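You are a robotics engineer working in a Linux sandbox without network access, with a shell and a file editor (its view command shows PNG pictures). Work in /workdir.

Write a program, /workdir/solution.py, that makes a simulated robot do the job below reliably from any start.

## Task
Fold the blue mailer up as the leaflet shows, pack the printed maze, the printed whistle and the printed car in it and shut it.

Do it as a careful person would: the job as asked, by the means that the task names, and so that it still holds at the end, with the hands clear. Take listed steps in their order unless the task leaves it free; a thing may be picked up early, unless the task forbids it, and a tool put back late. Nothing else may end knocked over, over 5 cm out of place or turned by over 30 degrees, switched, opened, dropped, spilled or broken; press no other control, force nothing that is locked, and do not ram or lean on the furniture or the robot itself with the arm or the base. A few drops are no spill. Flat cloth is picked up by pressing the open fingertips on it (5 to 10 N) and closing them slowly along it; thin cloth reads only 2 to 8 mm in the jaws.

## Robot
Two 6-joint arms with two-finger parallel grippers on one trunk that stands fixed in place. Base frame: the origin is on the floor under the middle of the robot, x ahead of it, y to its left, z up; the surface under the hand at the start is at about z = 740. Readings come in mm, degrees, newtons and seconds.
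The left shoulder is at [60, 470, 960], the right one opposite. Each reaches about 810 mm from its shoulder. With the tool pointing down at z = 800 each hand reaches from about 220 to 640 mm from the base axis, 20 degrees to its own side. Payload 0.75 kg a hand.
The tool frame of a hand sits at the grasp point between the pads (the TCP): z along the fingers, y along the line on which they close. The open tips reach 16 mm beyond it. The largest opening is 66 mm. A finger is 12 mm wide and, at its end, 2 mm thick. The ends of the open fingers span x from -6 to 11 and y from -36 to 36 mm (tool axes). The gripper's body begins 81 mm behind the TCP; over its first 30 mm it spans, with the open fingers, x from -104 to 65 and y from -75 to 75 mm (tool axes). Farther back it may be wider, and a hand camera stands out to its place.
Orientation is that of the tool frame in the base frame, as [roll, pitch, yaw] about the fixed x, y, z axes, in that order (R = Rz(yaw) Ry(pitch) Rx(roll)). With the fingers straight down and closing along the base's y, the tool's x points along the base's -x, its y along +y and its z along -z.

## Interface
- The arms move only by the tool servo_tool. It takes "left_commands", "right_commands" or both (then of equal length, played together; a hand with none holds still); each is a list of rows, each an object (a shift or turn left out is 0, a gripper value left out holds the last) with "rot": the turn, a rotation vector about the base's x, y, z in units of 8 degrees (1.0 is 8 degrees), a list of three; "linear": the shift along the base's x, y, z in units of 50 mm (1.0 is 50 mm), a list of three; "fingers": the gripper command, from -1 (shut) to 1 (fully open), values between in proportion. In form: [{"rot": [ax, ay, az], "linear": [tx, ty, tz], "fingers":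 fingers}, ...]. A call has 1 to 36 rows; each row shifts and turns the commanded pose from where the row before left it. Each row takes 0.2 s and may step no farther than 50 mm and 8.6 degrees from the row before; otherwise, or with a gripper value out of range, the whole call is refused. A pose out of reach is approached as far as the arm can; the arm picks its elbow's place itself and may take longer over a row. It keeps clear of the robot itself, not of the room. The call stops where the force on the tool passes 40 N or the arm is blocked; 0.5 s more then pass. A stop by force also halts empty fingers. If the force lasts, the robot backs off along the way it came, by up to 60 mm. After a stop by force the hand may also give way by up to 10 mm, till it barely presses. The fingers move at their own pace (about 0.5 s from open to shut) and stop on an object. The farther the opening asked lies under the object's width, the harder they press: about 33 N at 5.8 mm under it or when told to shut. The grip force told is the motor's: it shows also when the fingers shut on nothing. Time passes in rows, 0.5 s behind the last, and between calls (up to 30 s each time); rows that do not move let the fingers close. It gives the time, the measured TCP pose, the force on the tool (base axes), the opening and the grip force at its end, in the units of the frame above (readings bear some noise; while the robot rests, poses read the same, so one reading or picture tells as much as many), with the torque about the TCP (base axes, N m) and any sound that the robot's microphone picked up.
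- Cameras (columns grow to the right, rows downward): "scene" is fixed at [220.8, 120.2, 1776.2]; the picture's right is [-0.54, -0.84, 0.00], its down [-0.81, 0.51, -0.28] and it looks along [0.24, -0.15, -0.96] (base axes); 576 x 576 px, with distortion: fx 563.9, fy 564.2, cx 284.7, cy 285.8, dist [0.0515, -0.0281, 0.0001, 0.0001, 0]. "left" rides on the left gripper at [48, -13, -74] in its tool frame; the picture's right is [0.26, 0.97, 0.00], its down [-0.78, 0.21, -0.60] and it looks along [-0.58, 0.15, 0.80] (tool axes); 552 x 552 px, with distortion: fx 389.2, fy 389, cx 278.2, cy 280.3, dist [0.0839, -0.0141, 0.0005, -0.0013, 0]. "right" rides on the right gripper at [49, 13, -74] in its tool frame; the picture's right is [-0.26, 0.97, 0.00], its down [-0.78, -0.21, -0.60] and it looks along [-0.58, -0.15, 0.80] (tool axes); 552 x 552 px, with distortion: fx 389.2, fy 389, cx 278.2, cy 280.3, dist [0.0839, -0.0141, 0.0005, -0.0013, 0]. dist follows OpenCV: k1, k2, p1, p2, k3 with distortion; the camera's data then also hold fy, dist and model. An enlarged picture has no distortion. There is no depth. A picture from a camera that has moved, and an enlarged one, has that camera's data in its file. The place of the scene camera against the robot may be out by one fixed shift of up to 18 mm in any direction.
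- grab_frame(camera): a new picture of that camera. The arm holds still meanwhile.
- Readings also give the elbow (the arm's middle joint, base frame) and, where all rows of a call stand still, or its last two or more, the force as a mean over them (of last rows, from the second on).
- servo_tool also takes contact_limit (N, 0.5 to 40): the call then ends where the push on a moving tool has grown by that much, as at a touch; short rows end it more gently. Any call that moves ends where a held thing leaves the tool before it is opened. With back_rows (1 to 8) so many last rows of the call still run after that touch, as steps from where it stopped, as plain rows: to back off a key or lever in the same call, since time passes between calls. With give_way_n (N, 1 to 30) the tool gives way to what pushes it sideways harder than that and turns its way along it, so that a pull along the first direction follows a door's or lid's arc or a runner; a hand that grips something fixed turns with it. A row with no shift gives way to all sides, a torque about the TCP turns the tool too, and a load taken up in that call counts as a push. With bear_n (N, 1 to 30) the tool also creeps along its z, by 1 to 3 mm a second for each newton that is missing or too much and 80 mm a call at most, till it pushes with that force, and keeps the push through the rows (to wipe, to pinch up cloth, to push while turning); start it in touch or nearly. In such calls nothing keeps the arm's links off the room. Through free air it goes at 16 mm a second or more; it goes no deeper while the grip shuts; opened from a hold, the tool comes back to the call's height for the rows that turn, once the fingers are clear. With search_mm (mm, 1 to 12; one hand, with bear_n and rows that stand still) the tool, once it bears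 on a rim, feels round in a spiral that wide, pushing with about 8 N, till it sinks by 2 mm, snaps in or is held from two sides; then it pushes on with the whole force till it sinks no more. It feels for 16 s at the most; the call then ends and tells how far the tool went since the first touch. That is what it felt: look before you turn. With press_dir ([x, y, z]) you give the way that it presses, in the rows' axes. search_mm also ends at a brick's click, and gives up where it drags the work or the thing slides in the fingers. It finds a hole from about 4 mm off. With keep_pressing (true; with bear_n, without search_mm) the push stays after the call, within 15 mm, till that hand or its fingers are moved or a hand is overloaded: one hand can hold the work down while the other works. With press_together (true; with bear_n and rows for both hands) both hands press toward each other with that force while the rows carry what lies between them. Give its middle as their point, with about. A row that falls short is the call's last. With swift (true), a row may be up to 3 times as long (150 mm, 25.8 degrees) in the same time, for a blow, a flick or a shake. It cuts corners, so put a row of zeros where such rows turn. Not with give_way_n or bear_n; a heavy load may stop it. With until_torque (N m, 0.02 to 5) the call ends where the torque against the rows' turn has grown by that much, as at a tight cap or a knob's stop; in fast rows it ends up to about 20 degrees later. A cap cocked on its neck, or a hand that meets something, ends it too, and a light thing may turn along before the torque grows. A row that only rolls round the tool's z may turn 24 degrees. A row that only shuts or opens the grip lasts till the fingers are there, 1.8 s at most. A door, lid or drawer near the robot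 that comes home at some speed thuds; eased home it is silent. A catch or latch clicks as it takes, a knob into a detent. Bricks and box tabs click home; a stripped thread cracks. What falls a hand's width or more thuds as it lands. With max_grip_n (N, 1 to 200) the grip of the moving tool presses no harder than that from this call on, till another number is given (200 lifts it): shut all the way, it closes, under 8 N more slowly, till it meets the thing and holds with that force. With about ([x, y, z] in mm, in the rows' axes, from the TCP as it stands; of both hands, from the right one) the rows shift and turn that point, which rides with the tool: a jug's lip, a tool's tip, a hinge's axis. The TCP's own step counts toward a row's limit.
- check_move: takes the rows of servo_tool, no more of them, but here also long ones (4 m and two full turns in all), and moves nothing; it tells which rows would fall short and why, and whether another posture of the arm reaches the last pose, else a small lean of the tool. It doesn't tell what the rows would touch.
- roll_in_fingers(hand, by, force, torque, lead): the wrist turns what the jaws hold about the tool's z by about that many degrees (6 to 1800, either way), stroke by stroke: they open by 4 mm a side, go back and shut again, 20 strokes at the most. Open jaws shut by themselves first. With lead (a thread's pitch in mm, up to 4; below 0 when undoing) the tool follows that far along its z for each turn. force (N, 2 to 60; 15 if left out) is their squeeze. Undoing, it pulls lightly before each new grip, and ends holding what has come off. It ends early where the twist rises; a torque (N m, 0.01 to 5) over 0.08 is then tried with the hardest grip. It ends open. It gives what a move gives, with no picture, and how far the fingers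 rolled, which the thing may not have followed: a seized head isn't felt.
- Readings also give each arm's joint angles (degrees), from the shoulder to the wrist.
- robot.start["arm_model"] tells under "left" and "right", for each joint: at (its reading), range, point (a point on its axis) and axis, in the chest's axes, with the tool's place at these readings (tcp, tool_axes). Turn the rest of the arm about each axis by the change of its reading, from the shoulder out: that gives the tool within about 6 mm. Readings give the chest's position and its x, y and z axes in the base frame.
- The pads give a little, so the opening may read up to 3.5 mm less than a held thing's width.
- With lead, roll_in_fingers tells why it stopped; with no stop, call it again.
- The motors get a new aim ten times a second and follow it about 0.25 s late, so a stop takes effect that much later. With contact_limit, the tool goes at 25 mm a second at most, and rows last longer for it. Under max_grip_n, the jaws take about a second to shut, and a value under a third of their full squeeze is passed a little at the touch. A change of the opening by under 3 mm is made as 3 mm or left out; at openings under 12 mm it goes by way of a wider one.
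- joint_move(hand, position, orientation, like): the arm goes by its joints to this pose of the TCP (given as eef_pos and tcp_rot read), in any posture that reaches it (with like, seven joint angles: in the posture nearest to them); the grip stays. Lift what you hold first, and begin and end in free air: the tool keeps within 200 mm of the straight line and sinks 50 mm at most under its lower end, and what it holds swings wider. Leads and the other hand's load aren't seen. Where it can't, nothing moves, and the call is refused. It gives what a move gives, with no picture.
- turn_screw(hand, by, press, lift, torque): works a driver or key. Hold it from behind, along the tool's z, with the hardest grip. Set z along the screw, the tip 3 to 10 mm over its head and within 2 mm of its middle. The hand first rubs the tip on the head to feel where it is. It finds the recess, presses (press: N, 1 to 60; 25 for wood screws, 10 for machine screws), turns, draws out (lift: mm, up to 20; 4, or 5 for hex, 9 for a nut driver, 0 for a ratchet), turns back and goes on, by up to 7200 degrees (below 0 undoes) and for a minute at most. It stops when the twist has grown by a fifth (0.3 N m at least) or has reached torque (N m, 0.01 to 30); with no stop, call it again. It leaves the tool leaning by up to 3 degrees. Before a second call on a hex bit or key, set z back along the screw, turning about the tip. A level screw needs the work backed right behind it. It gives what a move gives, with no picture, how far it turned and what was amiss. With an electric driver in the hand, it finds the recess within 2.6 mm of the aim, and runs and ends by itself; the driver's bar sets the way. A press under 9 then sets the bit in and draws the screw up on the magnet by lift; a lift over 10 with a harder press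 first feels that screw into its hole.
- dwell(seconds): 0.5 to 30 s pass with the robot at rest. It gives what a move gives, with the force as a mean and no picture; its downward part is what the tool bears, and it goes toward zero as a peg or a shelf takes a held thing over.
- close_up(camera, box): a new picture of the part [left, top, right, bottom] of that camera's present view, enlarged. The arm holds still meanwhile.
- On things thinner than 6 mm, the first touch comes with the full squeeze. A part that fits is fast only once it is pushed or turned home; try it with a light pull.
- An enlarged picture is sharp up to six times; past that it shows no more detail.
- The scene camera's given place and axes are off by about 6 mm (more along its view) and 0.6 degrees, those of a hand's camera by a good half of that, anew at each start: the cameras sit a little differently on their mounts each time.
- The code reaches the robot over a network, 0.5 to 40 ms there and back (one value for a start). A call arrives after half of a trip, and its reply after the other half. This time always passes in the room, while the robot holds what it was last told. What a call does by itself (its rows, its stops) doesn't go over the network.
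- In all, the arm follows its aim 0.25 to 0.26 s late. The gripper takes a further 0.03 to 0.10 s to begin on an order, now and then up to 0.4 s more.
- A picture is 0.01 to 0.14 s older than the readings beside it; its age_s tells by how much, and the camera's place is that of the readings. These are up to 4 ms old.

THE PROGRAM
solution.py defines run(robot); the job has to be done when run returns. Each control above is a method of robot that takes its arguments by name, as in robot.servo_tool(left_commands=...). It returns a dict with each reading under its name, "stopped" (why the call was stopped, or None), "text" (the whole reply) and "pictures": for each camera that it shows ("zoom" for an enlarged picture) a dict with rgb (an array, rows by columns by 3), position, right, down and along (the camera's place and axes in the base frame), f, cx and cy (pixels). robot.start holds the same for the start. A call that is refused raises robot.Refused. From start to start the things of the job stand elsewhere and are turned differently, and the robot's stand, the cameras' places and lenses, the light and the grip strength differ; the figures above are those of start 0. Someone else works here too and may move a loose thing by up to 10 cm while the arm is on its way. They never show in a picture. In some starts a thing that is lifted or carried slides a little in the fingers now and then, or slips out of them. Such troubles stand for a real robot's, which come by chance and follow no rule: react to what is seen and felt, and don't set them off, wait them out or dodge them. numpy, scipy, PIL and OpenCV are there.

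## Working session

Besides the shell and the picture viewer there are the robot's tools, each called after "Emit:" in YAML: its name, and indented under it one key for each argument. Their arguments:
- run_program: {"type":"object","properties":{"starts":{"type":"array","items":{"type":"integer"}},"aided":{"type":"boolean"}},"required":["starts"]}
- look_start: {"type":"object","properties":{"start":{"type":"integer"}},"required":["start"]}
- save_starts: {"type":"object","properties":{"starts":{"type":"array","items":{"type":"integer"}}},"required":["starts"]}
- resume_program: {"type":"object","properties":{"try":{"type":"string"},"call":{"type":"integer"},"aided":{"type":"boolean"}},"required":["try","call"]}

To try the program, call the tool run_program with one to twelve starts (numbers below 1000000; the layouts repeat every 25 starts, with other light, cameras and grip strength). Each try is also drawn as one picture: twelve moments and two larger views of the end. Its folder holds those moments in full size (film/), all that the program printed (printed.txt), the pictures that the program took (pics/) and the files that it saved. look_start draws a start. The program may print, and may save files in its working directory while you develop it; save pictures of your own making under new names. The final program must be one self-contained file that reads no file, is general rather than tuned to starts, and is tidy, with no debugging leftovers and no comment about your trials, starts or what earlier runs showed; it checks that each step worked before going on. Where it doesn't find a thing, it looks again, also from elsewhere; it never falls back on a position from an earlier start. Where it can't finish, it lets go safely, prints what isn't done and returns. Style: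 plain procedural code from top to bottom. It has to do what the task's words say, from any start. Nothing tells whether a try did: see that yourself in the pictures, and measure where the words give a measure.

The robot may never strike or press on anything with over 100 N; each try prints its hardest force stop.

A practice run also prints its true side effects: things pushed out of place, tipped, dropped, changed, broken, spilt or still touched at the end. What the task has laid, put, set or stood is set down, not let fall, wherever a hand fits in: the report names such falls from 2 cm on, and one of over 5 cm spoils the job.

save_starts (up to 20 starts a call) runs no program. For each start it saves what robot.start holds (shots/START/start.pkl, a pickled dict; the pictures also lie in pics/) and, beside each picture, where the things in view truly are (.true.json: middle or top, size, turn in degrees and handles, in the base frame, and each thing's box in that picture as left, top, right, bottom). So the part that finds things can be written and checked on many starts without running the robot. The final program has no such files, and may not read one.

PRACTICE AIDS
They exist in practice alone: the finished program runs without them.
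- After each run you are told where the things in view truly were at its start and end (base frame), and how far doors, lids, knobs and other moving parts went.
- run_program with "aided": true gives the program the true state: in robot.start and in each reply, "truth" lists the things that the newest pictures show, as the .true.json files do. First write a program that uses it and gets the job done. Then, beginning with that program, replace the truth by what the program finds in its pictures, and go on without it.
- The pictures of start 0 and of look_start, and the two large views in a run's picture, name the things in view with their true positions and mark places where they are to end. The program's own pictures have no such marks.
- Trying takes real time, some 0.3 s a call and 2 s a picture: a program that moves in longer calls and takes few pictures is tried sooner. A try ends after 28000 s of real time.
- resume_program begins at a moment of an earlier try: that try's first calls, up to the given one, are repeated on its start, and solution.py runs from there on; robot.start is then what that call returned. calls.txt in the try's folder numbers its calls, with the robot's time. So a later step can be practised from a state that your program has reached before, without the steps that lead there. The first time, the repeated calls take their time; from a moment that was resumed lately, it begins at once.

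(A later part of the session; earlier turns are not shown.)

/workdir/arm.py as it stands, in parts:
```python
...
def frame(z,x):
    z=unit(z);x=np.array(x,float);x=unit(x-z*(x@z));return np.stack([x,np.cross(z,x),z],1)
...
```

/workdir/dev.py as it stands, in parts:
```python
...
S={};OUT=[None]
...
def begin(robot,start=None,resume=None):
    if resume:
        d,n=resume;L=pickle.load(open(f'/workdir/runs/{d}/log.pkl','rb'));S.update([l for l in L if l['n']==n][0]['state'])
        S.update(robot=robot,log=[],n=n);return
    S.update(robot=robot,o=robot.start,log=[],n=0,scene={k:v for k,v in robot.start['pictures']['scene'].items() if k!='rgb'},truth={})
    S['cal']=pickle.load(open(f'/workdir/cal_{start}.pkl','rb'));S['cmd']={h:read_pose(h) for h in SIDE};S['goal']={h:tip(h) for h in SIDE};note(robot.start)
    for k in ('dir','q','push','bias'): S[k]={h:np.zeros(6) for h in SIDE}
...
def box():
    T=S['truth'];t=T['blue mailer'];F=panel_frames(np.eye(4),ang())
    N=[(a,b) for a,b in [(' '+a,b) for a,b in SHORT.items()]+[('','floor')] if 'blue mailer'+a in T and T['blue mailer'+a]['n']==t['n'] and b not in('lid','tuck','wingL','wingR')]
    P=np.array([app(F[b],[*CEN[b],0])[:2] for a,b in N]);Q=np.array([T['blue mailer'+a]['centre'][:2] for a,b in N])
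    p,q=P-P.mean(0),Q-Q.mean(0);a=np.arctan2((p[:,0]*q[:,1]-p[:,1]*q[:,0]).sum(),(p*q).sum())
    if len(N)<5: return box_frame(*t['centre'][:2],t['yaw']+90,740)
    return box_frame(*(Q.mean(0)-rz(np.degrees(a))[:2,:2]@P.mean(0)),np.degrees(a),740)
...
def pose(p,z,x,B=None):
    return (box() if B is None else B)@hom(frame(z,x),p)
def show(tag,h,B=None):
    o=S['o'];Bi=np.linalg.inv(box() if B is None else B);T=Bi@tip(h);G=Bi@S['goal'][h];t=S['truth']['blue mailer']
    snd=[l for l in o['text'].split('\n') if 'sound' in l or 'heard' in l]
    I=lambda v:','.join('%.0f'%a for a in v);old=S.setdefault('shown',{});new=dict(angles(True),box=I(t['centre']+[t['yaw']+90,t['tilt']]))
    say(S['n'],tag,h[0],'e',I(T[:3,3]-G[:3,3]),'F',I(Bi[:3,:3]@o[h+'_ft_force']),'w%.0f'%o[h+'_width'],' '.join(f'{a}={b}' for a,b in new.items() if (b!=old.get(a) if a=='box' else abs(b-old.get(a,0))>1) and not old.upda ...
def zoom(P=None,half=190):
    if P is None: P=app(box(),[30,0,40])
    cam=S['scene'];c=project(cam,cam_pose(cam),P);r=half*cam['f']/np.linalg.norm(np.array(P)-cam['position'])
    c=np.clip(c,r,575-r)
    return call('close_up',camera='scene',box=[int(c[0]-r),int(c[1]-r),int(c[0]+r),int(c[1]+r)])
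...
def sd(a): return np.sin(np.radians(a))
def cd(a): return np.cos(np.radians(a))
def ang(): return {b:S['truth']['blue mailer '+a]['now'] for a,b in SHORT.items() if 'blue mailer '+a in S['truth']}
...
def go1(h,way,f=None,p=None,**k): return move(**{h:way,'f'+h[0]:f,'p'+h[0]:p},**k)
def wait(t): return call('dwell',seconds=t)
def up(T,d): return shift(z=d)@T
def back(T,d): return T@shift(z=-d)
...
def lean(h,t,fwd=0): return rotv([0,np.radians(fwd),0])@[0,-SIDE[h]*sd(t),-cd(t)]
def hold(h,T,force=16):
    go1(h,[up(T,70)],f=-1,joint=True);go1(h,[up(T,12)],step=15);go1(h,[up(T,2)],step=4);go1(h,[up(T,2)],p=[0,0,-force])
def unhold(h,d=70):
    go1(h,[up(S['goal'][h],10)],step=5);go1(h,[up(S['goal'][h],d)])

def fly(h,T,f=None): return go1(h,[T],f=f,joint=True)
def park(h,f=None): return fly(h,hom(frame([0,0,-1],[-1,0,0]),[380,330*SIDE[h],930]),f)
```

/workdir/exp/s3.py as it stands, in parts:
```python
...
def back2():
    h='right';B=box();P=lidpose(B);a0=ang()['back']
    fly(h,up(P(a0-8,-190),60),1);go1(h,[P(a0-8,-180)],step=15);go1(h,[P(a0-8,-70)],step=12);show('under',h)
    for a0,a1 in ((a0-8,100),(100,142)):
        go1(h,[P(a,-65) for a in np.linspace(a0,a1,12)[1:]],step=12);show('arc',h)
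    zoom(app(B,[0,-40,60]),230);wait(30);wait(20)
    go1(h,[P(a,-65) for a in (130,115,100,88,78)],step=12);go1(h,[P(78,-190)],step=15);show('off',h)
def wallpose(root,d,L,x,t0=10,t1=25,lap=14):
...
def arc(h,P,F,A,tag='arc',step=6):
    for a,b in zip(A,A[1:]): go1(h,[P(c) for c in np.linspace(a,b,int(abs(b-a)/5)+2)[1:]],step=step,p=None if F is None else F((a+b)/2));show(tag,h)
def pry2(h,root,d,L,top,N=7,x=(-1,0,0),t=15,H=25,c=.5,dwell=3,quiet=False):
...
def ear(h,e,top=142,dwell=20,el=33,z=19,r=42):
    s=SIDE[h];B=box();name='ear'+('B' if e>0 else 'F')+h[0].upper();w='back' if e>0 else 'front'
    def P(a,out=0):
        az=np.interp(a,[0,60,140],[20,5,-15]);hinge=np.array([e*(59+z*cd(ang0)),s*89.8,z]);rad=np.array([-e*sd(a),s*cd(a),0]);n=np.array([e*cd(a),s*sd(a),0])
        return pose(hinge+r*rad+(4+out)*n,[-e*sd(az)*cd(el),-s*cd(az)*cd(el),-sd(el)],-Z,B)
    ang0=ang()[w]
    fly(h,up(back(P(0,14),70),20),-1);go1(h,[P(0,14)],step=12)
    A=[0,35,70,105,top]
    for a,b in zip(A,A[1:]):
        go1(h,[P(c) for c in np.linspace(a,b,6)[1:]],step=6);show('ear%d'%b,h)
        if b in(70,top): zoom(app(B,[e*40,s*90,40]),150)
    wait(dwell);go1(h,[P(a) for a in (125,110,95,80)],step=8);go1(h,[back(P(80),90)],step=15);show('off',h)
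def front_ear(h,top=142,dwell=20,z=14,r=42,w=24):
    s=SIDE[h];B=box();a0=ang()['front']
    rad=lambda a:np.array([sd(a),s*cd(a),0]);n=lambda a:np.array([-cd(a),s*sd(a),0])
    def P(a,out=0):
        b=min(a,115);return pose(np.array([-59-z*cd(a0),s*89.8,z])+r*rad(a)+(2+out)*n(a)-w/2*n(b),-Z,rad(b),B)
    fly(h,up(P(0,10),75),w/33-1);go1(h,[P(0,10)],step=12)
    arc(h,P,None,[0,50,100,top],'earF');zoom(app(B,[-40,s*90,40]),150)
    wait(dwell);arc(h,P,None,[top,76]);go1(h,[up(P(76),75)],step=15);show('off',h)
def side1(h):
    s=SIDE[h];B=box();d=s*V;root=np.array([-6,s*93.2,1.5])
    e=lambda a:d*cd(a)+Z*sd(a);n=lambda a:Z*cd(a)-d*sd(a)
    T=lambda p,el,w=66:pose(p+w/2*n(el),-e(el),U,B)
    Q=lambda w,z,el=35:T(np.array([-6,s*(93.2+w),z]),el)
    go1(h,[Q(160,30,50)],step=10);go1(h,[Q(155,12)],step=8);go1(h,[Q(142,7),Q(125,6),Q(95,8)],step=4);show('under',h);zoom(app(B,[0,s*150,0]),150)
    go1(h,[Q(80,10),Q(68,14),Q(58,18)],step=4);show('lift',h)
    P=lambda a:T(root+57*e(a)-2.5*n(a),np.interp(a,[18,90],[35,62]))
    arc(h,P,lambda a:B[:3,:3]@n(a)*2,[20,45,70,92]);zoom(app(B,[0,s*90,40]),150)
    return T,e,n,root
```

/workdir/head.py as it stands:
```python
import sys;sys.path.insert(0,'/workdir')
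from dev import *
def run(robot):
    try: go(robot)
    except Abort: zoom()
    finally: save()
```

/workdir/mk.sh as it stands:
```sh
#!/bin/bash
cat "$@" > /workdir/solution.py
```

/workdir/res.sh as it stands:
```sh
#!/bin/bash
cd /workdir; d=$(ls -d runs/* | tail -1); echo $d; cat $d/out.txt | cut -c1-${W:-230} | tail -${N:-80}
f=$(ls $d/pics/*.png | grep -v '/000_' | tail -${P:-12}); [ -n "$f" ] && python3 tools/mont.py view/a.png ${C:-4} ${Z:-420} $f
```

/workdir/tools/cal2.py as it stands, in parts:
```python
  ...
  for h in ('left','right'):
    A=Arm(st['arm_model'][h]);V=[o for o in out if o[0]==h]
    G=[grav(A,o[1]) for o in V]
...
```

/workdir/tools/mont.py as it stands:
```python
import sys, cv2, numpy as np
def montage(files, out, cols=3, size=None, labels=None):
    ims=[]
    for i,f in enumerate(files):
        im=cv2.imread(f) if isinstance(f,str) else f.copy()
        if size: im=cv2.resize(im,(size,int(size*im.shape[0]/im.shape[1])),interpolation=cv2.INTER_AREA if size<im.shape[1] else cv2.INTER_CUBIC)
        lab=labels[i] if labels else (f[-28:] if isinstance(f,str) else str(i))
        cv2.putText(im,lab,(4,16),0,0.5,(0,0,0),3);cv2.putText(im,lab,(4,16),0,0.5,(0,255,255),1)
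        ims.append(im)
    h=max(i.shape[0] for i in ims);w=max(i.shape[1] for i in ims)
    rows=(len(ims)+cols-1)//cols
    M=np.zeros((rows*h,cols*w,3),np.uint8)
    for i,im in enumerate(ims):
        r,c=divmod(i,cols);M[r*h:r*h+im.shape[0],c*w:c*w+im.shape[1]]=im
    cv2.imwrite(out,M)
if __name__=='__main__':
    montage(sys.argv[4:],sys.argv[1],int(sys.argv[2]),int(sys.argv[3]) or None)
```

```bash
cd /workdir
python3 - <<'E'
s=open('exp/s3.py').read()
a=s.index('def side1')
s=s[:a]+'''def side1(h):
    s=SIDE[h];B=box();d=s*V;root=np.array([-10,s*93.2,1.5])
    e=lambda a:d*cd(a)+Z*sd(a);n=lambda a:Z*cd(a)-d*sd(a)
    T=lambda p,el,w=66:pose(p+w/2*n(el),-e(el),-U,B)
    Q=lambda w,z,el=35:T(np.array([-10,s*(93.2+w),z]),el)
    go1(h,[Q(160,30,50)],step=10);go1(h,[Q(155,12)],step=8);go1(h,[Q(142,7),Q(125,6),Q(95,8)],step=4);show('under',h);zoom(app(B,[0,s*150,0]),150)
    go1(h,[Q(80,10),Q(68,14),Q(58,18)],step=4);show('lift',h)
    P=lambda a:T(root+57*e(a)-2.5*n(a),np.interp(a,[18,90],[35,50]))
    arc(h,P,lambda a:B[:3,:3]@n(a)*2,[20,45,70,90]);zoom(app(B,[0,s*90,40]),150)
    wait(15);arc(h,P,None,[90,48]);go1(h,[back(P(48),90)],step=15);show('off',h)
def side2(h):
    s=SIDE[h];B=box();d=s*V
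    def P(w,z,t,width): return pose(np.array([-6,s*(93.2+w),z])+width/2*(d*cd(t)-Z*sd(t)),-d*sd(t)-Z*cd(t),U,B)
    fly(h,P(105,130,8,66),1);go1(h,[P(100,88,10,66)],step=12)
    go1(h,[P(78,86,14,66),P(50,92,16,66),P(25,100,16,66),P(0,104,16,66)],step=6);show('up',h)
    C=lambda g,r:(-3-r*sd(g)-1.5*cd(g)*0,66.7+r*cd(g))
    for G in ((15,30,45),(60,75,90),):
        go1(h,[P(*C(g,38+g/9),16-g/12,66) for g in G],step=6);show('curl',h)
    zoom(app(B,[0,s*90,40]),150)
    for g,width in ((105,56),(120,50),(135,42),(150,32),(162,23),(172,16)):
        w,z=C(g,48);go1(h,[P(w-2,z,8 if g<160 else 3,width)],step=4,f=width/33-1);show('pinch%d'%g,h)
    zoom(app(B,[0,s*90,40]),150)
    T=pose([-6,s*90,16],-Z,U,B);go1(h,[T],step=3);go1(h,[T]*4,f=-1);show('shut',h);wait(2)
    go1(h,[T]*3,f=0);show('open',h)
'''
open('exp/s3.py','w').write(s)
E
cat > exp/e17.py <<'E'
def go(robot):
    begin(robot,resume=('034_start3',168));h='right'
    pry2(h,(-10,-158.4),(0,-1),70.9,36,7,-U,15,25,.5,10)
    side1(h);park(h);unhold('left',110);hold('left',pose([0,135,0],lean('left',20),U),22)
    side2(h);go1(h,[up(S['goal'][h],90)]);park(h);zoom()
E
./mk.sh head.py exp/s3.py exp/e17.py; tail -4 runs/034_start3/calls.txt | cut -c1-150
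```

```text
166 528.9 s servo_tool
167 530.0 s servo_tool
168 530.7 s servo_tool
169 530.8 s close_up
```

Emit:
resume_program:
  try: "034_start3"
  call: 168
  aided: true

```text
start 3: the program ran to its end; ended at 609 s after 35 calls; force stops 0; side effects: order box left side is still touched; picture: runs/035_start3/film.png
truly, at the start (base frame, mm): blue mailer middle [325.0, -43.0, 741.0], turned -85.0 degrees; printed maze middle [397.0, 268.0, 748.0], turned -177.0 degrees; blue mailer inside top [329.0, -43.0, 743.0], turned -85.0 degrees; printed whistle middle [603.0, 107.0, 748.0], turned -79.0 degrees; printed car middle [510.0, 215.0, 749.0], turned -163.0 degrees; blue mailer back wall middle [417.0, -36.0, 741.0], turned to -0.0 degrees (shut 90.0, open 0.0); blue mailer right outer wall middle [336.0, -169.0, 741.0], turned to -0.0 degrees (shut 90.0, open 0.0); blue mailer front wall middle [234.0, -51.0, 741.0], turned to 0.0 degrees (shut 90.0, open 0.0); blue mailer right back ear middle [425.0, -152.0, 741.0], turned to 0.0 degrees (shut 90.0, open 0.0); blue mailer left outer wall middle [315.0, 82.0, 741.0], turned to -0.0 degrees (shut 90.0, open 0.0); blue mailer right wall top middle [339.0, -205.0, 741.0], turned to 0.0 degrees (shut 90.0, open 0.0); blue mailer left back ear middle [406.0, 80.0, 741.0], turned to 0.0 degrees (shut 90.0, open 0.0); blue mailer right front ear middle [245.0, -167.0, 741.0], turned to -0.0 degrees (shut 90.0, open 0.0); blue mailer lid middle [506.0, -29.0, 741.0], turned to -0.0 degrees (shut 90.0, open 0.0); blue mailer left front ear middle [226.0, 65.0, 741.0], turned to -0.0 degrees (shut 90.0, open 0.0); blue mailer right lid wing middle [515.0, -134.0, 741.0], turned to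 0.0 degrees (shut 90.0, open 0.0)
truly, at the end (base frame, mm): blue mailer middle [391.0, -84.0, 741.0], turned -86.0 degrees; printed maze middle [397.0, 268.0, 748.0], turned -177.0 degrees; blue mailer inside top [395.0, -84.0, 743.0], turned -86.0 degrees; printed whistle middle [603.0, 107.0, 748.0], turned -79.0 degrees; printed car middle [510.0, 215.0, 749.0], turned -163.0 degrees; blue mailer left outer wall middle [382.0, 41.0, 741.0], turned to -0.1 degrees (shut 90.0, open 0.0); blue mailer left wall top middle [380.0, 77.0, 741.0], turned to 0.9 degrees (shut 90.0, open 0.0); blue mailer left inner wall middle [378.0, 112.0, 742.0], turned to 0.0 degrees (shut 90.0, open 0.0); blue mailer left front ear middle [346.0, 7.0, 777.0], turned to 80.1 degrees (shut 90.0, open 0.0); blue mailer left back ear middle [427.0, 14.0, 779.0], turned to 78.1 degrees (shut 90.0, open 0.0); blue mailer right inner wall middle [401.0, -238.0, 825.0], turned to 13.2 degrees (shut 90.0, open 0.0); blue mailer right wall top middle [400.0, -222.0, 794.0], turned to 1.1 degrees (shut 90.0, open 0.0); blue mailer right outer wall middle [399.0, -199.0, 766.0], turned to 49.7 degrees (shut 90.0, open 0.0); blue mailer left lid wing middle [476.0, 28.0, 860.0], turned to 0.1 degrees (shut 90.0, open 0.0); blue mailer right front ear middle [359.0, -179.0, 777.0], turned to 84.6 degrees (shut 90.0, open 0.0); blue mailer right back ear middle [441.0, -178.0, 778.0], turned to 74.1 degrees (shut 90.0, open 0.0)
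truly, parts that move: blue mailer back wall turns from 90 (shut) to 0 (open) degrees: -0 at the start, -0 to 86.5 on the way, 74.2 at the end; blue mailer right outer wall turns from 90 (shut) to 0 (open) degrees: -0 at the start, -0 to 90.3 on the way, 49.7 at the end; blue mailer front wall turns from 90 (shut) to 0 (open) degrees: 0 at the start, 0 to 86.7 on the way, 79.9 at the end; blue mailer right back ear turns from 90 (shut) to 0 (open) degrees: 0 at the start, 0 to 90 on the way, 74.1 at the end; blue mailer left outer wall turns from 90 (shut) to 0 (open) degrees: -0 at the start, -0.1 to 0.2 on the way, -0.1 at the end; blue mailer right wall top turns from 90 (shut) to 0 (open) degrees: 0 at the start, -0.9 to 14.7 on the way, 1.1 at the end; blue mailer left back ear turns from 90 (shut) to 0 (open) degrees: 0 at the start, -1 to 131.5 on the way, 78.1 at the end; blue mailer right front ear turns from 90 (shut) to 0 (open) degrees: -0 at the start, -0 to 89.9 on the way, 84.6 at the end
```

```bash
cd /workdir; P=6 C=3 Z=400 ./res.sh
```

```text
runs/035_start3
174 in N=7 H=25 c=0.5 t=15 r e 2,0,0 F -8,-14,10 w66 box=392,-87,741,4,0
175 up r e 1,-0,-0 F -0,-12,-5 w66 outerR=2 topR=2 innerR=2
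176 up r e 1,-0,0 F -1,-11,-4 w66 outerR=0 topR=9 innerR=9
177 up r e 1,0,1 F -1,-10,-3 w66 topR=13 innerR=14
178 up r e 1,0,2 F -1,-8,-2 w66 innerR=24
181 off r e -2,-0,-2 F 9,4,-5 w66 topR=0 innerR=11
184 under r e 0,-1,-1 F 7,-1,-8 w66 outerR=3 topR=2 innerR=15
186 lift r e 2,-4,-3 F -0,-4,-7 w66 outerR=15 innerR=13
187 arc r e 1,-1,-0 F -1,-3,-8 w66 back=78 outerR=42 box=392,-86,741,4,0
188 arc r e 1,-0,1 F -1,-2,-6 w66 back=74 outerR=67 earBR=81
189 arc r e 1,0,1 F -4,-4,-2 w66 outerR=88 earFR=89 earBR=88
192 arc r e -2,-0,-2 F 2,1,4 w66 outerR=50 earFR=84 earBR=74
193 off r e -2,-1,-1 F 1,1,-6 w66 
UNREACHABLE right [ 398.8 -293.3  819.1] [  20.6   16.5  115.6   17.6   45.5 -175.4]
```

View /workdir/view/a.png

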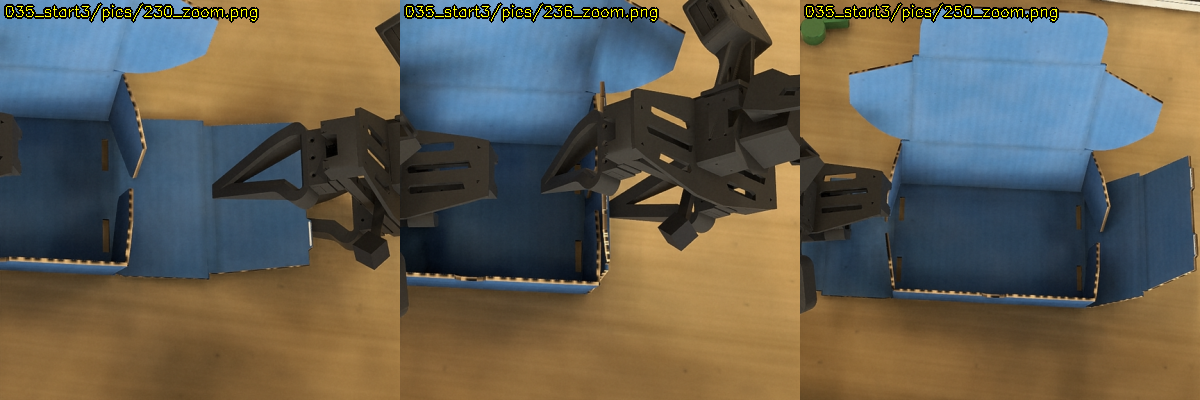

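```bash
cd /workdir; python3 - <<'E'
import pickle
o=pickle.load(open('shots/3/start.pkl','rb'));print(o['arm_model']['right']['range'])
s=open('exp/s3.py').read()
s=s.replace("-d*sd(t)-Z*cd(t),U,B)\n    fly(h,P(105","-d*sd(t)-Z*cd(t),U+d*np.clip(w/200,0,.35),B)\n    fly(h,P(105").replace("P(78,86,14,66),P(50,92,16,66),P(25,100,16,66),P(0,104,16,66)","P(78,86,12,66),P(50,92,12,66),P(25,100,12,66),P(0,104,12,66)").replace("16-g/12","12-g/22")
open('exp/s3.py','w').write(s)
E
cat > exp/e17.py <<'E'
def go(robot):
    begin(robot,resume=('035_start3',200));h='right'
    side2(h);go1(h,[up(S['goal'][h],90)]);park(h);zoom()
E
./mk.sh head.py exp/s3.py exp/e17.py; tail -5 runs/035_start3/calls.txt | cut -c1-150
```

```text
[[-175.0, 175.0], [-104.0, 70.0], [0.0, 0.0], [2.0, 178.0], [-175.0, 175.0], [-105.0, 126.0], [-175.0, 175.0]]
199 599.6 s servo_tool
200 600.5 s servo_tool
201 607.3 s servo_tool
202 608.7 s servo_tool
203 608.7 s close_up
```

Emit:
resume_program:
  try: "035_start3"
  call: 200
  aided: true

```text
start 3: the program ran to its end; ended at 638 s after 20 calls; force stops 0; side effects: order box left side is still touched; picture: runs/036_start3/film.png
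truly, at the start (base frame, mm): blue mailer middle [325.0, -43.0, 741.0], turned -85.0 degrees; printed maze middle [397.0, 268.0, 748.0], turned -177.0 degrees; blue mailer inside top [329.0, -43.0, 743.0], turned -85.0 degrees; printed whistle middle [603.0, 107.0, 748.0], turned -79.0 degrees; printed car middle [510.0, 215.0, 749.0], turned -163.0 degrees; blue mailer back wall middle [417.0, -36.0, 741.0], turned to -0.0 degrees (shut 90.0, open 0.0); blue mailer right outer wall middle [336.0, -169.0, 741.0], turned to -0.0 degrees (shut 90.0, open 0.0); blue mailer front wall middle [234.0, -51.0, 741.0], turned to 0.0 degrees (shut 90.0, open 0.0); blue mailer right back ear middle [425.0, -152.0, 741.0], turned to 0.0 degrees (shut 90.0, open 0.0); blue mailer left outer wall middle [315.0, 82.0, 741.0], turned to -0.0 degrees (shut 90.0, open 0.0); blue mailer right wall top middle [339.0, -205.0, 741.0], turned to 0.0 degrees (shut 90.0, open 0.0); blue mailer left back ear middle [406.0, 80.0, 741.0], turned to 0.0 degrees (shut 90.0, open 0.0); blue mailer right front ear middle [245.0, -167.0, 741.0], turned to -0.0 degrees (shut 90.0, open 0.0); blue mailer lid middle [506.0, -29.0, 741.0], turned to -0.0 degrees (shut 90.0, open 0.0); blue mailer left front ear middle [226.0, 65.0, 741.0], turned to -0.0 degrees (shut 90.0, open 0.0); blue mailer right lid wing middle [515.0, -134.0, 741.0], turned to 0.0 degrees (shut 90.0, open 0.0)
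truly, at the end (base frame, mm): blue mailer middle [391.0, -84.0, 741.0], turned -86.0 degrees; printed maze middle [397.0, 268.0, 748.0], turned -177.0 degrees; blue mailer inside top [395.0, -84.0, 743.0], turned -86.0 degrees; printed whistle middle [603.0, 107.0, 748.0], turned -79.0 degrees; printed car middle [510.0, 215.0, 749.0], turned -163.0 degrees; blue mailer left outer wall middle [382.0, 41.0, 741.0], turned to -0.1 degrees (shut 90.0, open 0.0); blue mailer left wall top middle [380.0, 77.0, 741.0], turned to 1.0 degrees (shut 90.0, open 0.0); blue mailer left inner wall middle [378.0, 112.0, 742.0], turned to 0.0 degrees (shut 90.0, open 0.0); blue mailer left front ear middle [346.0, 7.0, 777.0], turned to 80.0 degrees (shut 90.0, open 0.0); blue mailer left back ear middle [425.0, 14.0, 778.0], turned to 78.1 degrees (shut 90.0, open 0.0); blue mailer left lid wing middle [469.0, 27.0, 862.0], turned to 0.1 degrees (shut 90.0, open 0.0); blue mailer front wall middle [326.0, -89.0, 773.0], turned to 79.7 degrees (shut 90.0, open 0.0); blue mailer back wall middle [457.0, -80.0, 773.0], turned to 77.5 degrees (shut 90.0, open 0.0); blue mailer right wall top middle [400.0, -218.0, 797.0], turned to 27.0 degrees (shut 90.0, open 0.0); blue mailer right inner wall middle [398.0, -192.0, 818.0], turned to 66.3 degrees (shut 90.0, open 0.0); blue mailer right lid wing middle [475.0, -184.0, 863.0], turned to 17.9 degrees (shut 90.0, open 0.0)
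truly, parts that move: blue mailer back wall turns from 90 (shut) to 0 (open) degrees: -0 at the start, -0 to 79 on the way, 77.5 at the end; blue mailer right outer wall turns from 90 (shut) to 0 (open) degrees: -0 at the start, -0 to 93.6 on the way, 52.5 at the end; blue mailer front wall turns from 90 (shut) to 0 (open) degrees: 0 at the start, 0 to 79.9 on the way, 79.7 at the end; blue mailer right back ear turns from 90 (shut) to 0 (open) degrees: 0 at the start, 0 to 104.8 on the way, 77.6 at the end; blue mailer left outer wall turns from 90 (shut) to 0 (open) degrees: -0 at the start, -0.1 to 1.3 on the way, -0.1 at the end; blue mailer right wall top turns from 90 (shut) to 0 (open) degrees: 0 at the start, -0.7 to 55.9 on the way, 27 at the end; blue mailer left back ear turns from 90 (shut) to 0 (open) degrees: 0 at the start, 0 to 78.1 on the way, 78.1 at the end; blue mailer right front ear turns from 90 (shut) to 0 (open) degrees: -0 at the start, -0 to 110.7 on the way, 84.6 at the end
```

```bash
cd /workdir; P=6 C=3 Z=400 ./res.sh
```

```text
runs/036_start3
203 up r e 0,-2,-2 F -6,-5,0 w66 outerR=84 innerR=16 earFR=88 earBR=87 box=391,-84,742,4,0
204 curl r e 0,-3,-1 F -8,-7,1 w66 outerR=93 topR=20 innerR=28 earFR=110 earBR=101 box=391,-84,744,4,1
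205 curl r e 1,0,3 F -7,-7,3 w66 topR=55 innerR=34 earBR=104 box=391,-84,741,4,0
207 pinch105 r e 2,1,4 F -7,-7,6 w56 topR=49 innerR=56 earFR=103 earBR=102
208 pinch120 r e 1,1,3 F 1,2,6 w50 outerR=90 topR=43 innerR=80 earFR=92 earBR=95
209 pinch135 r e 1,3,6 F 1,1,11 w43 topR=37 innerR=95 earBR=93
210 pinch150 r e 2,4,11 F -1,-0,22 w36 topR=32 innerR=107 earFR=89 earBR=89
211 pinch162 r e 2,7,12 F -10,-6,16 w31 innerR=113
212 pinch172 r e 2,11,14 F 7,11,6 w31 topR=34
215 shut r e 2,11,16 F -11,-4,18 w29 topR=37
217 open r e 2,11,11 F -1,4,9 w34 back=77 topR=40 innerR=110
```

View /workdir/view/a.png

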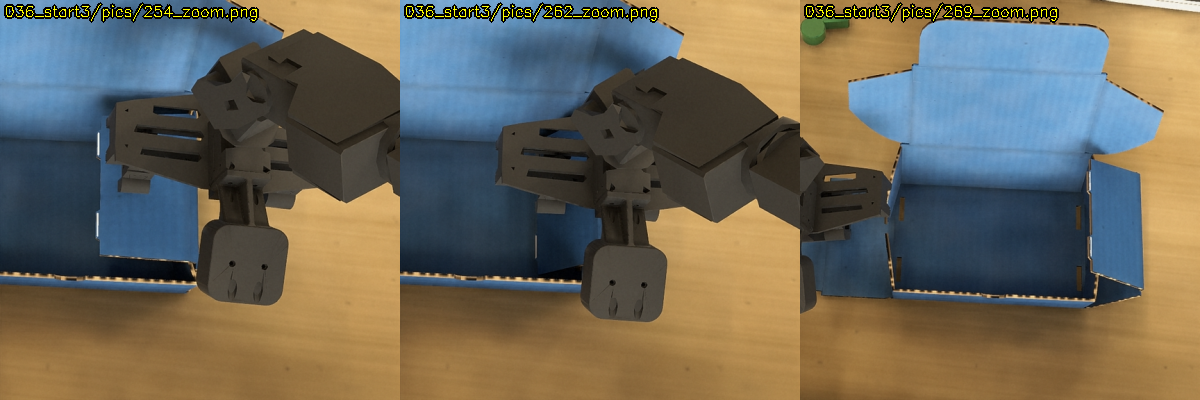

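```bash
cd /workdir
python3 - <<'E'
s=open('exp/s3.py').read()
s=s.replace("go1(h,[P(a,-65) for a in np.linspace(a0,a1,12)[1:]],step=12);show('arc',h)\n    zoom(app(B,[0,-40,60]),230);wait(30);wait(20)\n    go1(h,[P(a,-65) for a in (130,115,100,88,78)],step=12);go1(h,[P(78,-190)],step=15)",
"go1(h,[P(a,-65,r=np.interp(a,[50,100],[130,88])) for a in np.linspace(a0,a1,12)[1:]],step=12);show('arc',h)\n    wait(30);wait(20)\n    go1(h,[P(a,-65,r=88) for a in (130,115,100,88,76)],step=12);go1(h,[P(76,-190,r=88)],step=15)").replace("(100,142)","(100,147)")
s=s.replace("if b in(70,top): zoom(app(B,[e*40,s*90,40]),150)","pass").replace("A=[0,35,70,105,top]","A=[0,50,top]").replace("wait(dwell);go1(h,[P(a) for a in (125,110,95,80)],step=8);go1(h,[back(P(80),90)],step=15)","wait(dwell);go1(h,[P(a) for a in np.linspace(top,.5*top,5)],step=8);go1(h,[back(P(.5*top),60)],step=15)")
s=s.replace("arc(h,P,None,[0,50,100,top],'earF');zoom(app(B,[-40,s*90,40]),150)\n    wait(dwell);arc(h,P,None,[top,76]);go1(h,[up(P(76),75)],step=15)","arc(h,P,None,[0,50,top],'earF')\n    wait(dwell);arc(h,P,None,[top,.5*top]);go1(h,[up(P(.5*top),75)],step=15)")
s+='''
def nip(h,e,dwell=30):
    s=SIDE[h];B=box()
    if e<0: z,x,zt,uo=[sd(4),0,-cd(4)],-s*V,30,-62.5
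    else: z,x,zt,uo=[sd(12)*cd(25),-s*cd(12)*cd(25),-sd(25)],-Z,36,63
    def P(v,w):
        R=frame(z,x);y=R[:,1]*np.sign(R[0,1])*-e;return pose(np.array([uo,s*v,zt])+y*w/2,z,x,B)
    fly(h,back(P(150,40),70),40/33-1);go1(h,[P(150,40)],step=12)
    go1(h,[P(100,40)],step=6);show('nip',h);go1(h,[P(68,40)],step=4);show('nip',h)
    for v,w in ((62,34),(60,28)): go1(h,[P(v,w)]*2,f=w/33-1);show('nip',h)
    zoom(app(B,[e*40,s*80,40]),130);wait(dwell)
    go1(h,[P(68,40)],f=40/33-1);go1(h,[P(120,40)],step=6);go1(h,[back(P(120,40),70)],step=15);show('off',h)
def front():
    h='right'
    hold('left',pose([-20,28,0],lean('left',35),[0,-1,0]),25)
    pry2('right',(-59,-35),(-1,0),65,42,8,(0,1,0),9,25,.5)
    P,F=wallpose((-59,-40),(-1,0),65,(0,1,0),10,15);a0=ang()['front']
    go1(h,[P(a0,12)],step=8);arc(h,P,F,[a0,50,90]);arc(h,P,None,[90,33])
    unhold('left',110);hold('left',pose([25,130,0],lean('left',25),[-1,0,0]),24)
    P,F=wallpose((-59,-20),(-1,0),65,(-.35,1,0));go1(h,[P(33,6)],step=6);arc(h,P,F,[33,70,105,145])
    wait(30);wait(20);arc(h,P,None,[145,76]);go1(h,[up(P(74),50)],step=12);show('off',h);park(h,-1)
'''
open('exp/s3.py','w').write(s)
E
cat > exp/e17.py <<'E'
def go(robot):
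    begin(robot,resume=('026_start3',52));h='right'
    back2();unhold('left');go1(h,[up(S['goal'][h],60)]);park(h);front()
    front_ear(h,100,5);nip(h,-1);park(h,-1);ear(h,1,100,5,z=14,el=36);nip(h,1);park(h);zoom()
E
./mk.sh head.py exp/s3.py exp/e17.py
```

```text
(no output)
```

Emit:
resume_program:
  try: "026_start3"
  call: 52
  aided: true

```text
start 3: the program ran to its end; ended at 454 s after 89 calls; force stops 0; side effects: order box left side is still touched; picture: runs/037_start3/film.png
truly, at the start (base frame, mm): blue mailer middle [325.0, -43.0, 741.0], turned -85.0 degrees; printed maze middle [397.0, 268.0, 748.0], turned -177.0 degrees; blue mailer inside top [329.0, -43.0, 743.0], turned -85.0 degrees; printed whistle middle [603.0, 107.0, 748.0], turned -79.0 degrees; printed car middle [510.0, 215.0, 749.0], turned -163.0 degrees; blue mailer back wall middle [417.0, -36.0, 741.0], turned to -0.0 degrees (shut 90.0, open 0.0); blue mailer right outer wall middle [336.0, -169.0, 741.0], turned to -0.0 degrees (shut 90.0, open 0.0); blue mailer front wall middle [234.0, -51.0, 741.0], turned to 0.0 degrees (shut 90.0, open 0.0); blue mailer right back ear middle [425.0, -152.0, 741.0], turned to 0.0 degrees (shut 90.0, open 0.0); blue mailer left outer wall middle [315.0, 82.0, 741.0], turned to -0.0 degrees (shut 90.0, open 0.0); blue mailer right wall top middle [339.0, -205.0, 741.0], turned to 0.0 degrees (shut 90.0, open 0.0); blue mailer left back ear middle [406.0, 80.0, 741.0], turned to 0.0 degrees (shut 90.0, open 0.0); blue mailer right front ear middle [245.0, -167.0, 741.0], turned to -0.0 degrees (shut 90.0, open 0.0); blue mailer lid middle [506.0, -29.0, 741.0], turned to -0.0 degrees (shut 90.0, open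 0.0); blue mailer left front ear middle [226.0, 65.0, 741.0], turned to -0.0 degrees (shut 90.0, open 0.0); blue mailer right lid wing middle [515.0, -134.0, 741.0], turned to 0.0 degrees (shut 90.0, open 0.0)
truly, at the end (base frame, mm): blue mailer middle [395.0, -84.0, 742.0], turned -85.0 degrees; printed maze middle [397.0, 268.0, 748.0], turned -177.0 degrees; blue mailer inside top [399.0, -83.0, 743.0], turned -85.0 degrees; printed whistle middle [603.0, 107.0, 748.0], turned -79.0 degrees; printed car middle [510.0, 215.0, 749.0], turned -163.0 degrees; blue mailer left outer wall middle [384.0, 42.0, 741.0], turned to -0.0 degrees (shut 90.0, open 0.0); blue mailer left wall top middle [381.0, 78.0, 741.0], turned to 1.1 degrees (shut 90.0, open 0.0); blue mailer left back ear middle [450.0, 38.0, 772.0], turned to -9.2 degrees (shut 90.0, open 0.0); blue mailer left inner wall middle [378.0, 113.0, 742.0], turned to 0.0 degrees (shut 90.0, open 0.0); blue mailer left front ear middle [321.0, 26.0, 772.0], turned to -0.7 degrees (shut 90.0, open 0.0); blue mailer left lid wing middle [455.0, 28.0, 864.0], turned to -1.4 degrees (shut 90.0, open 0.0); blue mailer back wall middle [456.0, -78.0, 774.0], turned to 86.2 degrees (shut 90.0, open 0.0); blue mailer front wall middle [331.0, -89.0, 773.0], turned to 80.4 degrees (shut 90.0, open 0.0); blue mailer lid middle [463.0, -78.0, 864.0], turned to -1.2 degrees (shut 90.0, open 0.0); blue mailer right lid wing middle [466.0, -183.0, 865.0], turned to 15.7 degrees (shut 90.0, open 0.0); blue mailer right inner wall middle [412.0, -280.0, 742.0], turned to -0.0 degrees (shut 90.0, open 0.0)
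truly, parts that move: blue mailer back wall turns from 90 (shut) to 0 (open) degrees: -0 at the start, -0 to 139.5 on the way, 86.2 at the end; blue mailer right outer wall turns from 90 (shut) to 0 (open) degrees: -0 at the start, -0.1 to 0.1 on the way, -0.1 at the end; blue mailer front wall turns from 90 (shut) to 0 (open) degrees: 0 at the start, 0 to 142 on the way, 80.4 at the end; blue mailer right back ear turns from 90 (shut) to 0 (open) degrees: 0 at the start, -25.3 to 121.8 on the way, 69.4 at the end; blue mailer left outer wall turns from 90 (shut) to 0 (open) degrees: -0 at the start, -0.1 to 2.3 on the way, -0 at the end; blue mailer right wall top turns from 90 (shut) to 0 (open) degrees: 0 at the start, 0 to 0.9 on the way, 0.4 at the end; blue mailer left back ear turns from 90 (shut) to 0 (open) degrees: 0 at the start, -25.3 to 0.1 on the way, -9.2 at the end; blue mailer right front ear turns from 90 (shut) to 0 (open) degrees: -0 at the start, -11.8 to 148.4 on the way, 87.5 at the end
```

```bash
cd /workdir; P=3 C=3 Z=400 ./res.sh
```

```text
runs/037_start3
55 under r e -1,-0,2 F -10,-3,3 w66 lid=0 box=393,-96,742,2,0
56 arc r e 2,-0,1 F 4,-0,4 w66 back=98 lid=2 box=393,-96,741,2,0
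  close 57 r.rail/wingR=-0
57 arc r e 9,-0,9 F 10,2,7 w66 back=139 lid=7 earBL=-4 earBR=-4 box=390,-96,741,1,0
61 off r e -2,2,1 F 1,-0,-5 w66 earBL=-11 earBR=-11 wingR=15 box=388,-96,742,0,0
75 in N=8 H=25 c=0.5 t=9 r e -2,2,1 F -15,-3,6 w66 back=77 lid=0 box=388,-94,741,1,0
76 up r e -2,2,-2 F -12,1,-7 w66 front=7
77 up r e -2,1,-1 F -13,1,-8 w66 front=18 box=388,-93,741,1,0
78 up r e -3,1,-2 F -12,1,-5 w66 front=26
79 up r e 6,-5,-1 F -1,-1,-6 w66 front=6
82 off r e -1,0,1 F 6,7,-5 w66 
84 arc r e -11,2,-2 F -13,-3,-2 w66 front=32 box=391,-91,741,3,0
85 arc r e -3,2,3 F -10,-5,2 w66 front=81 box=392,-91,741,3,0
86 arc r e -2,0,-0 F 2,3,2 w66 front=38
94 arc r e 1,1,2 F -1,2,-5 w66 front=70 outerL=2 box=390,-89,745,3,2
95 arc r e -2,1,0 F -10,-8,3 w66 front=104 box=391,-89,744,3,1
96 arc r e -4,1,3 F -15,-11,10 w66 front=138 outerL=0 earFL=-4 earFR=-3 box=392,-89,741,4,0
99 arc r e -4,-1,-1 F 5,4,-5 w66 front=84 earFL=0 earFR=0 box=395,-88,742,5,0
100 off r e -3,1,0 F -0,0,-7 w66 
104 earF r e -2,0,-0 F -8,-7,3 w24 front=87 earFR=46 box=395,-87,741,5,0
105 earF r e -2,-0,1 F -8,-8,2 w24 front=85 earFR=98 box=395,-87,742,5,0
107 arc r e -3,1,-1 F 8,7,-4 w24 front=83 earFR=56 box=395,-87,741,5,0
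108 off r e -2,1,-0 F -2,-1,-6 w24 
112 nip r e -1,-1,0 F -6,-7,2 w40 earFR=95
113 nip r e -2,-0,1 F -7,-9,2 w40 earFR=130 box=395,-87,742,5,0
114 nip r e -2,0,1 F -5,-7,2 w34 earFR=140
115 nip r e -3,-1,-1 F 6,4,-1 w28 earFR=148 box=395,-87,741,5,0
120 off r e -2,3,2 F -1,-0,-7 w40 earFR=87
124 ear50 r e -1,-1,1 F 10,-0,-8 w0 earBR=48 box=395,-87,742,5,0
125 ear100 r e -2,-1,-1 F 8,-0,-7 w0 back=85 earBR=96
  close 127 r.housing/wingR=5
128 off r e -3,1,-0 F 7,0,-7 w0 earBR=55
131 nip r e -1,-1,-0 F -7,-3,5 w40 earBR=90
  close 132 r.housing/wingR=0
132 nip r e 11,-19,0 F -8,-17,7 w41 back=69 earBR=110 box=397,-86,743,6,1
133 nip r e 15,-23,1 F -7,-21,8 w34 earBL=-9 earBR=112 box=399,-85,744,7,2
134 nip r e 15,-24,1 F -7,-22,8 w29 box=400,-85,744,7,2
  close 138 r.housing/wingR=4
139 off r e -4,1,1 F 8,0,-7 w40 earBR=69 box=395,-84,742,5,0
```

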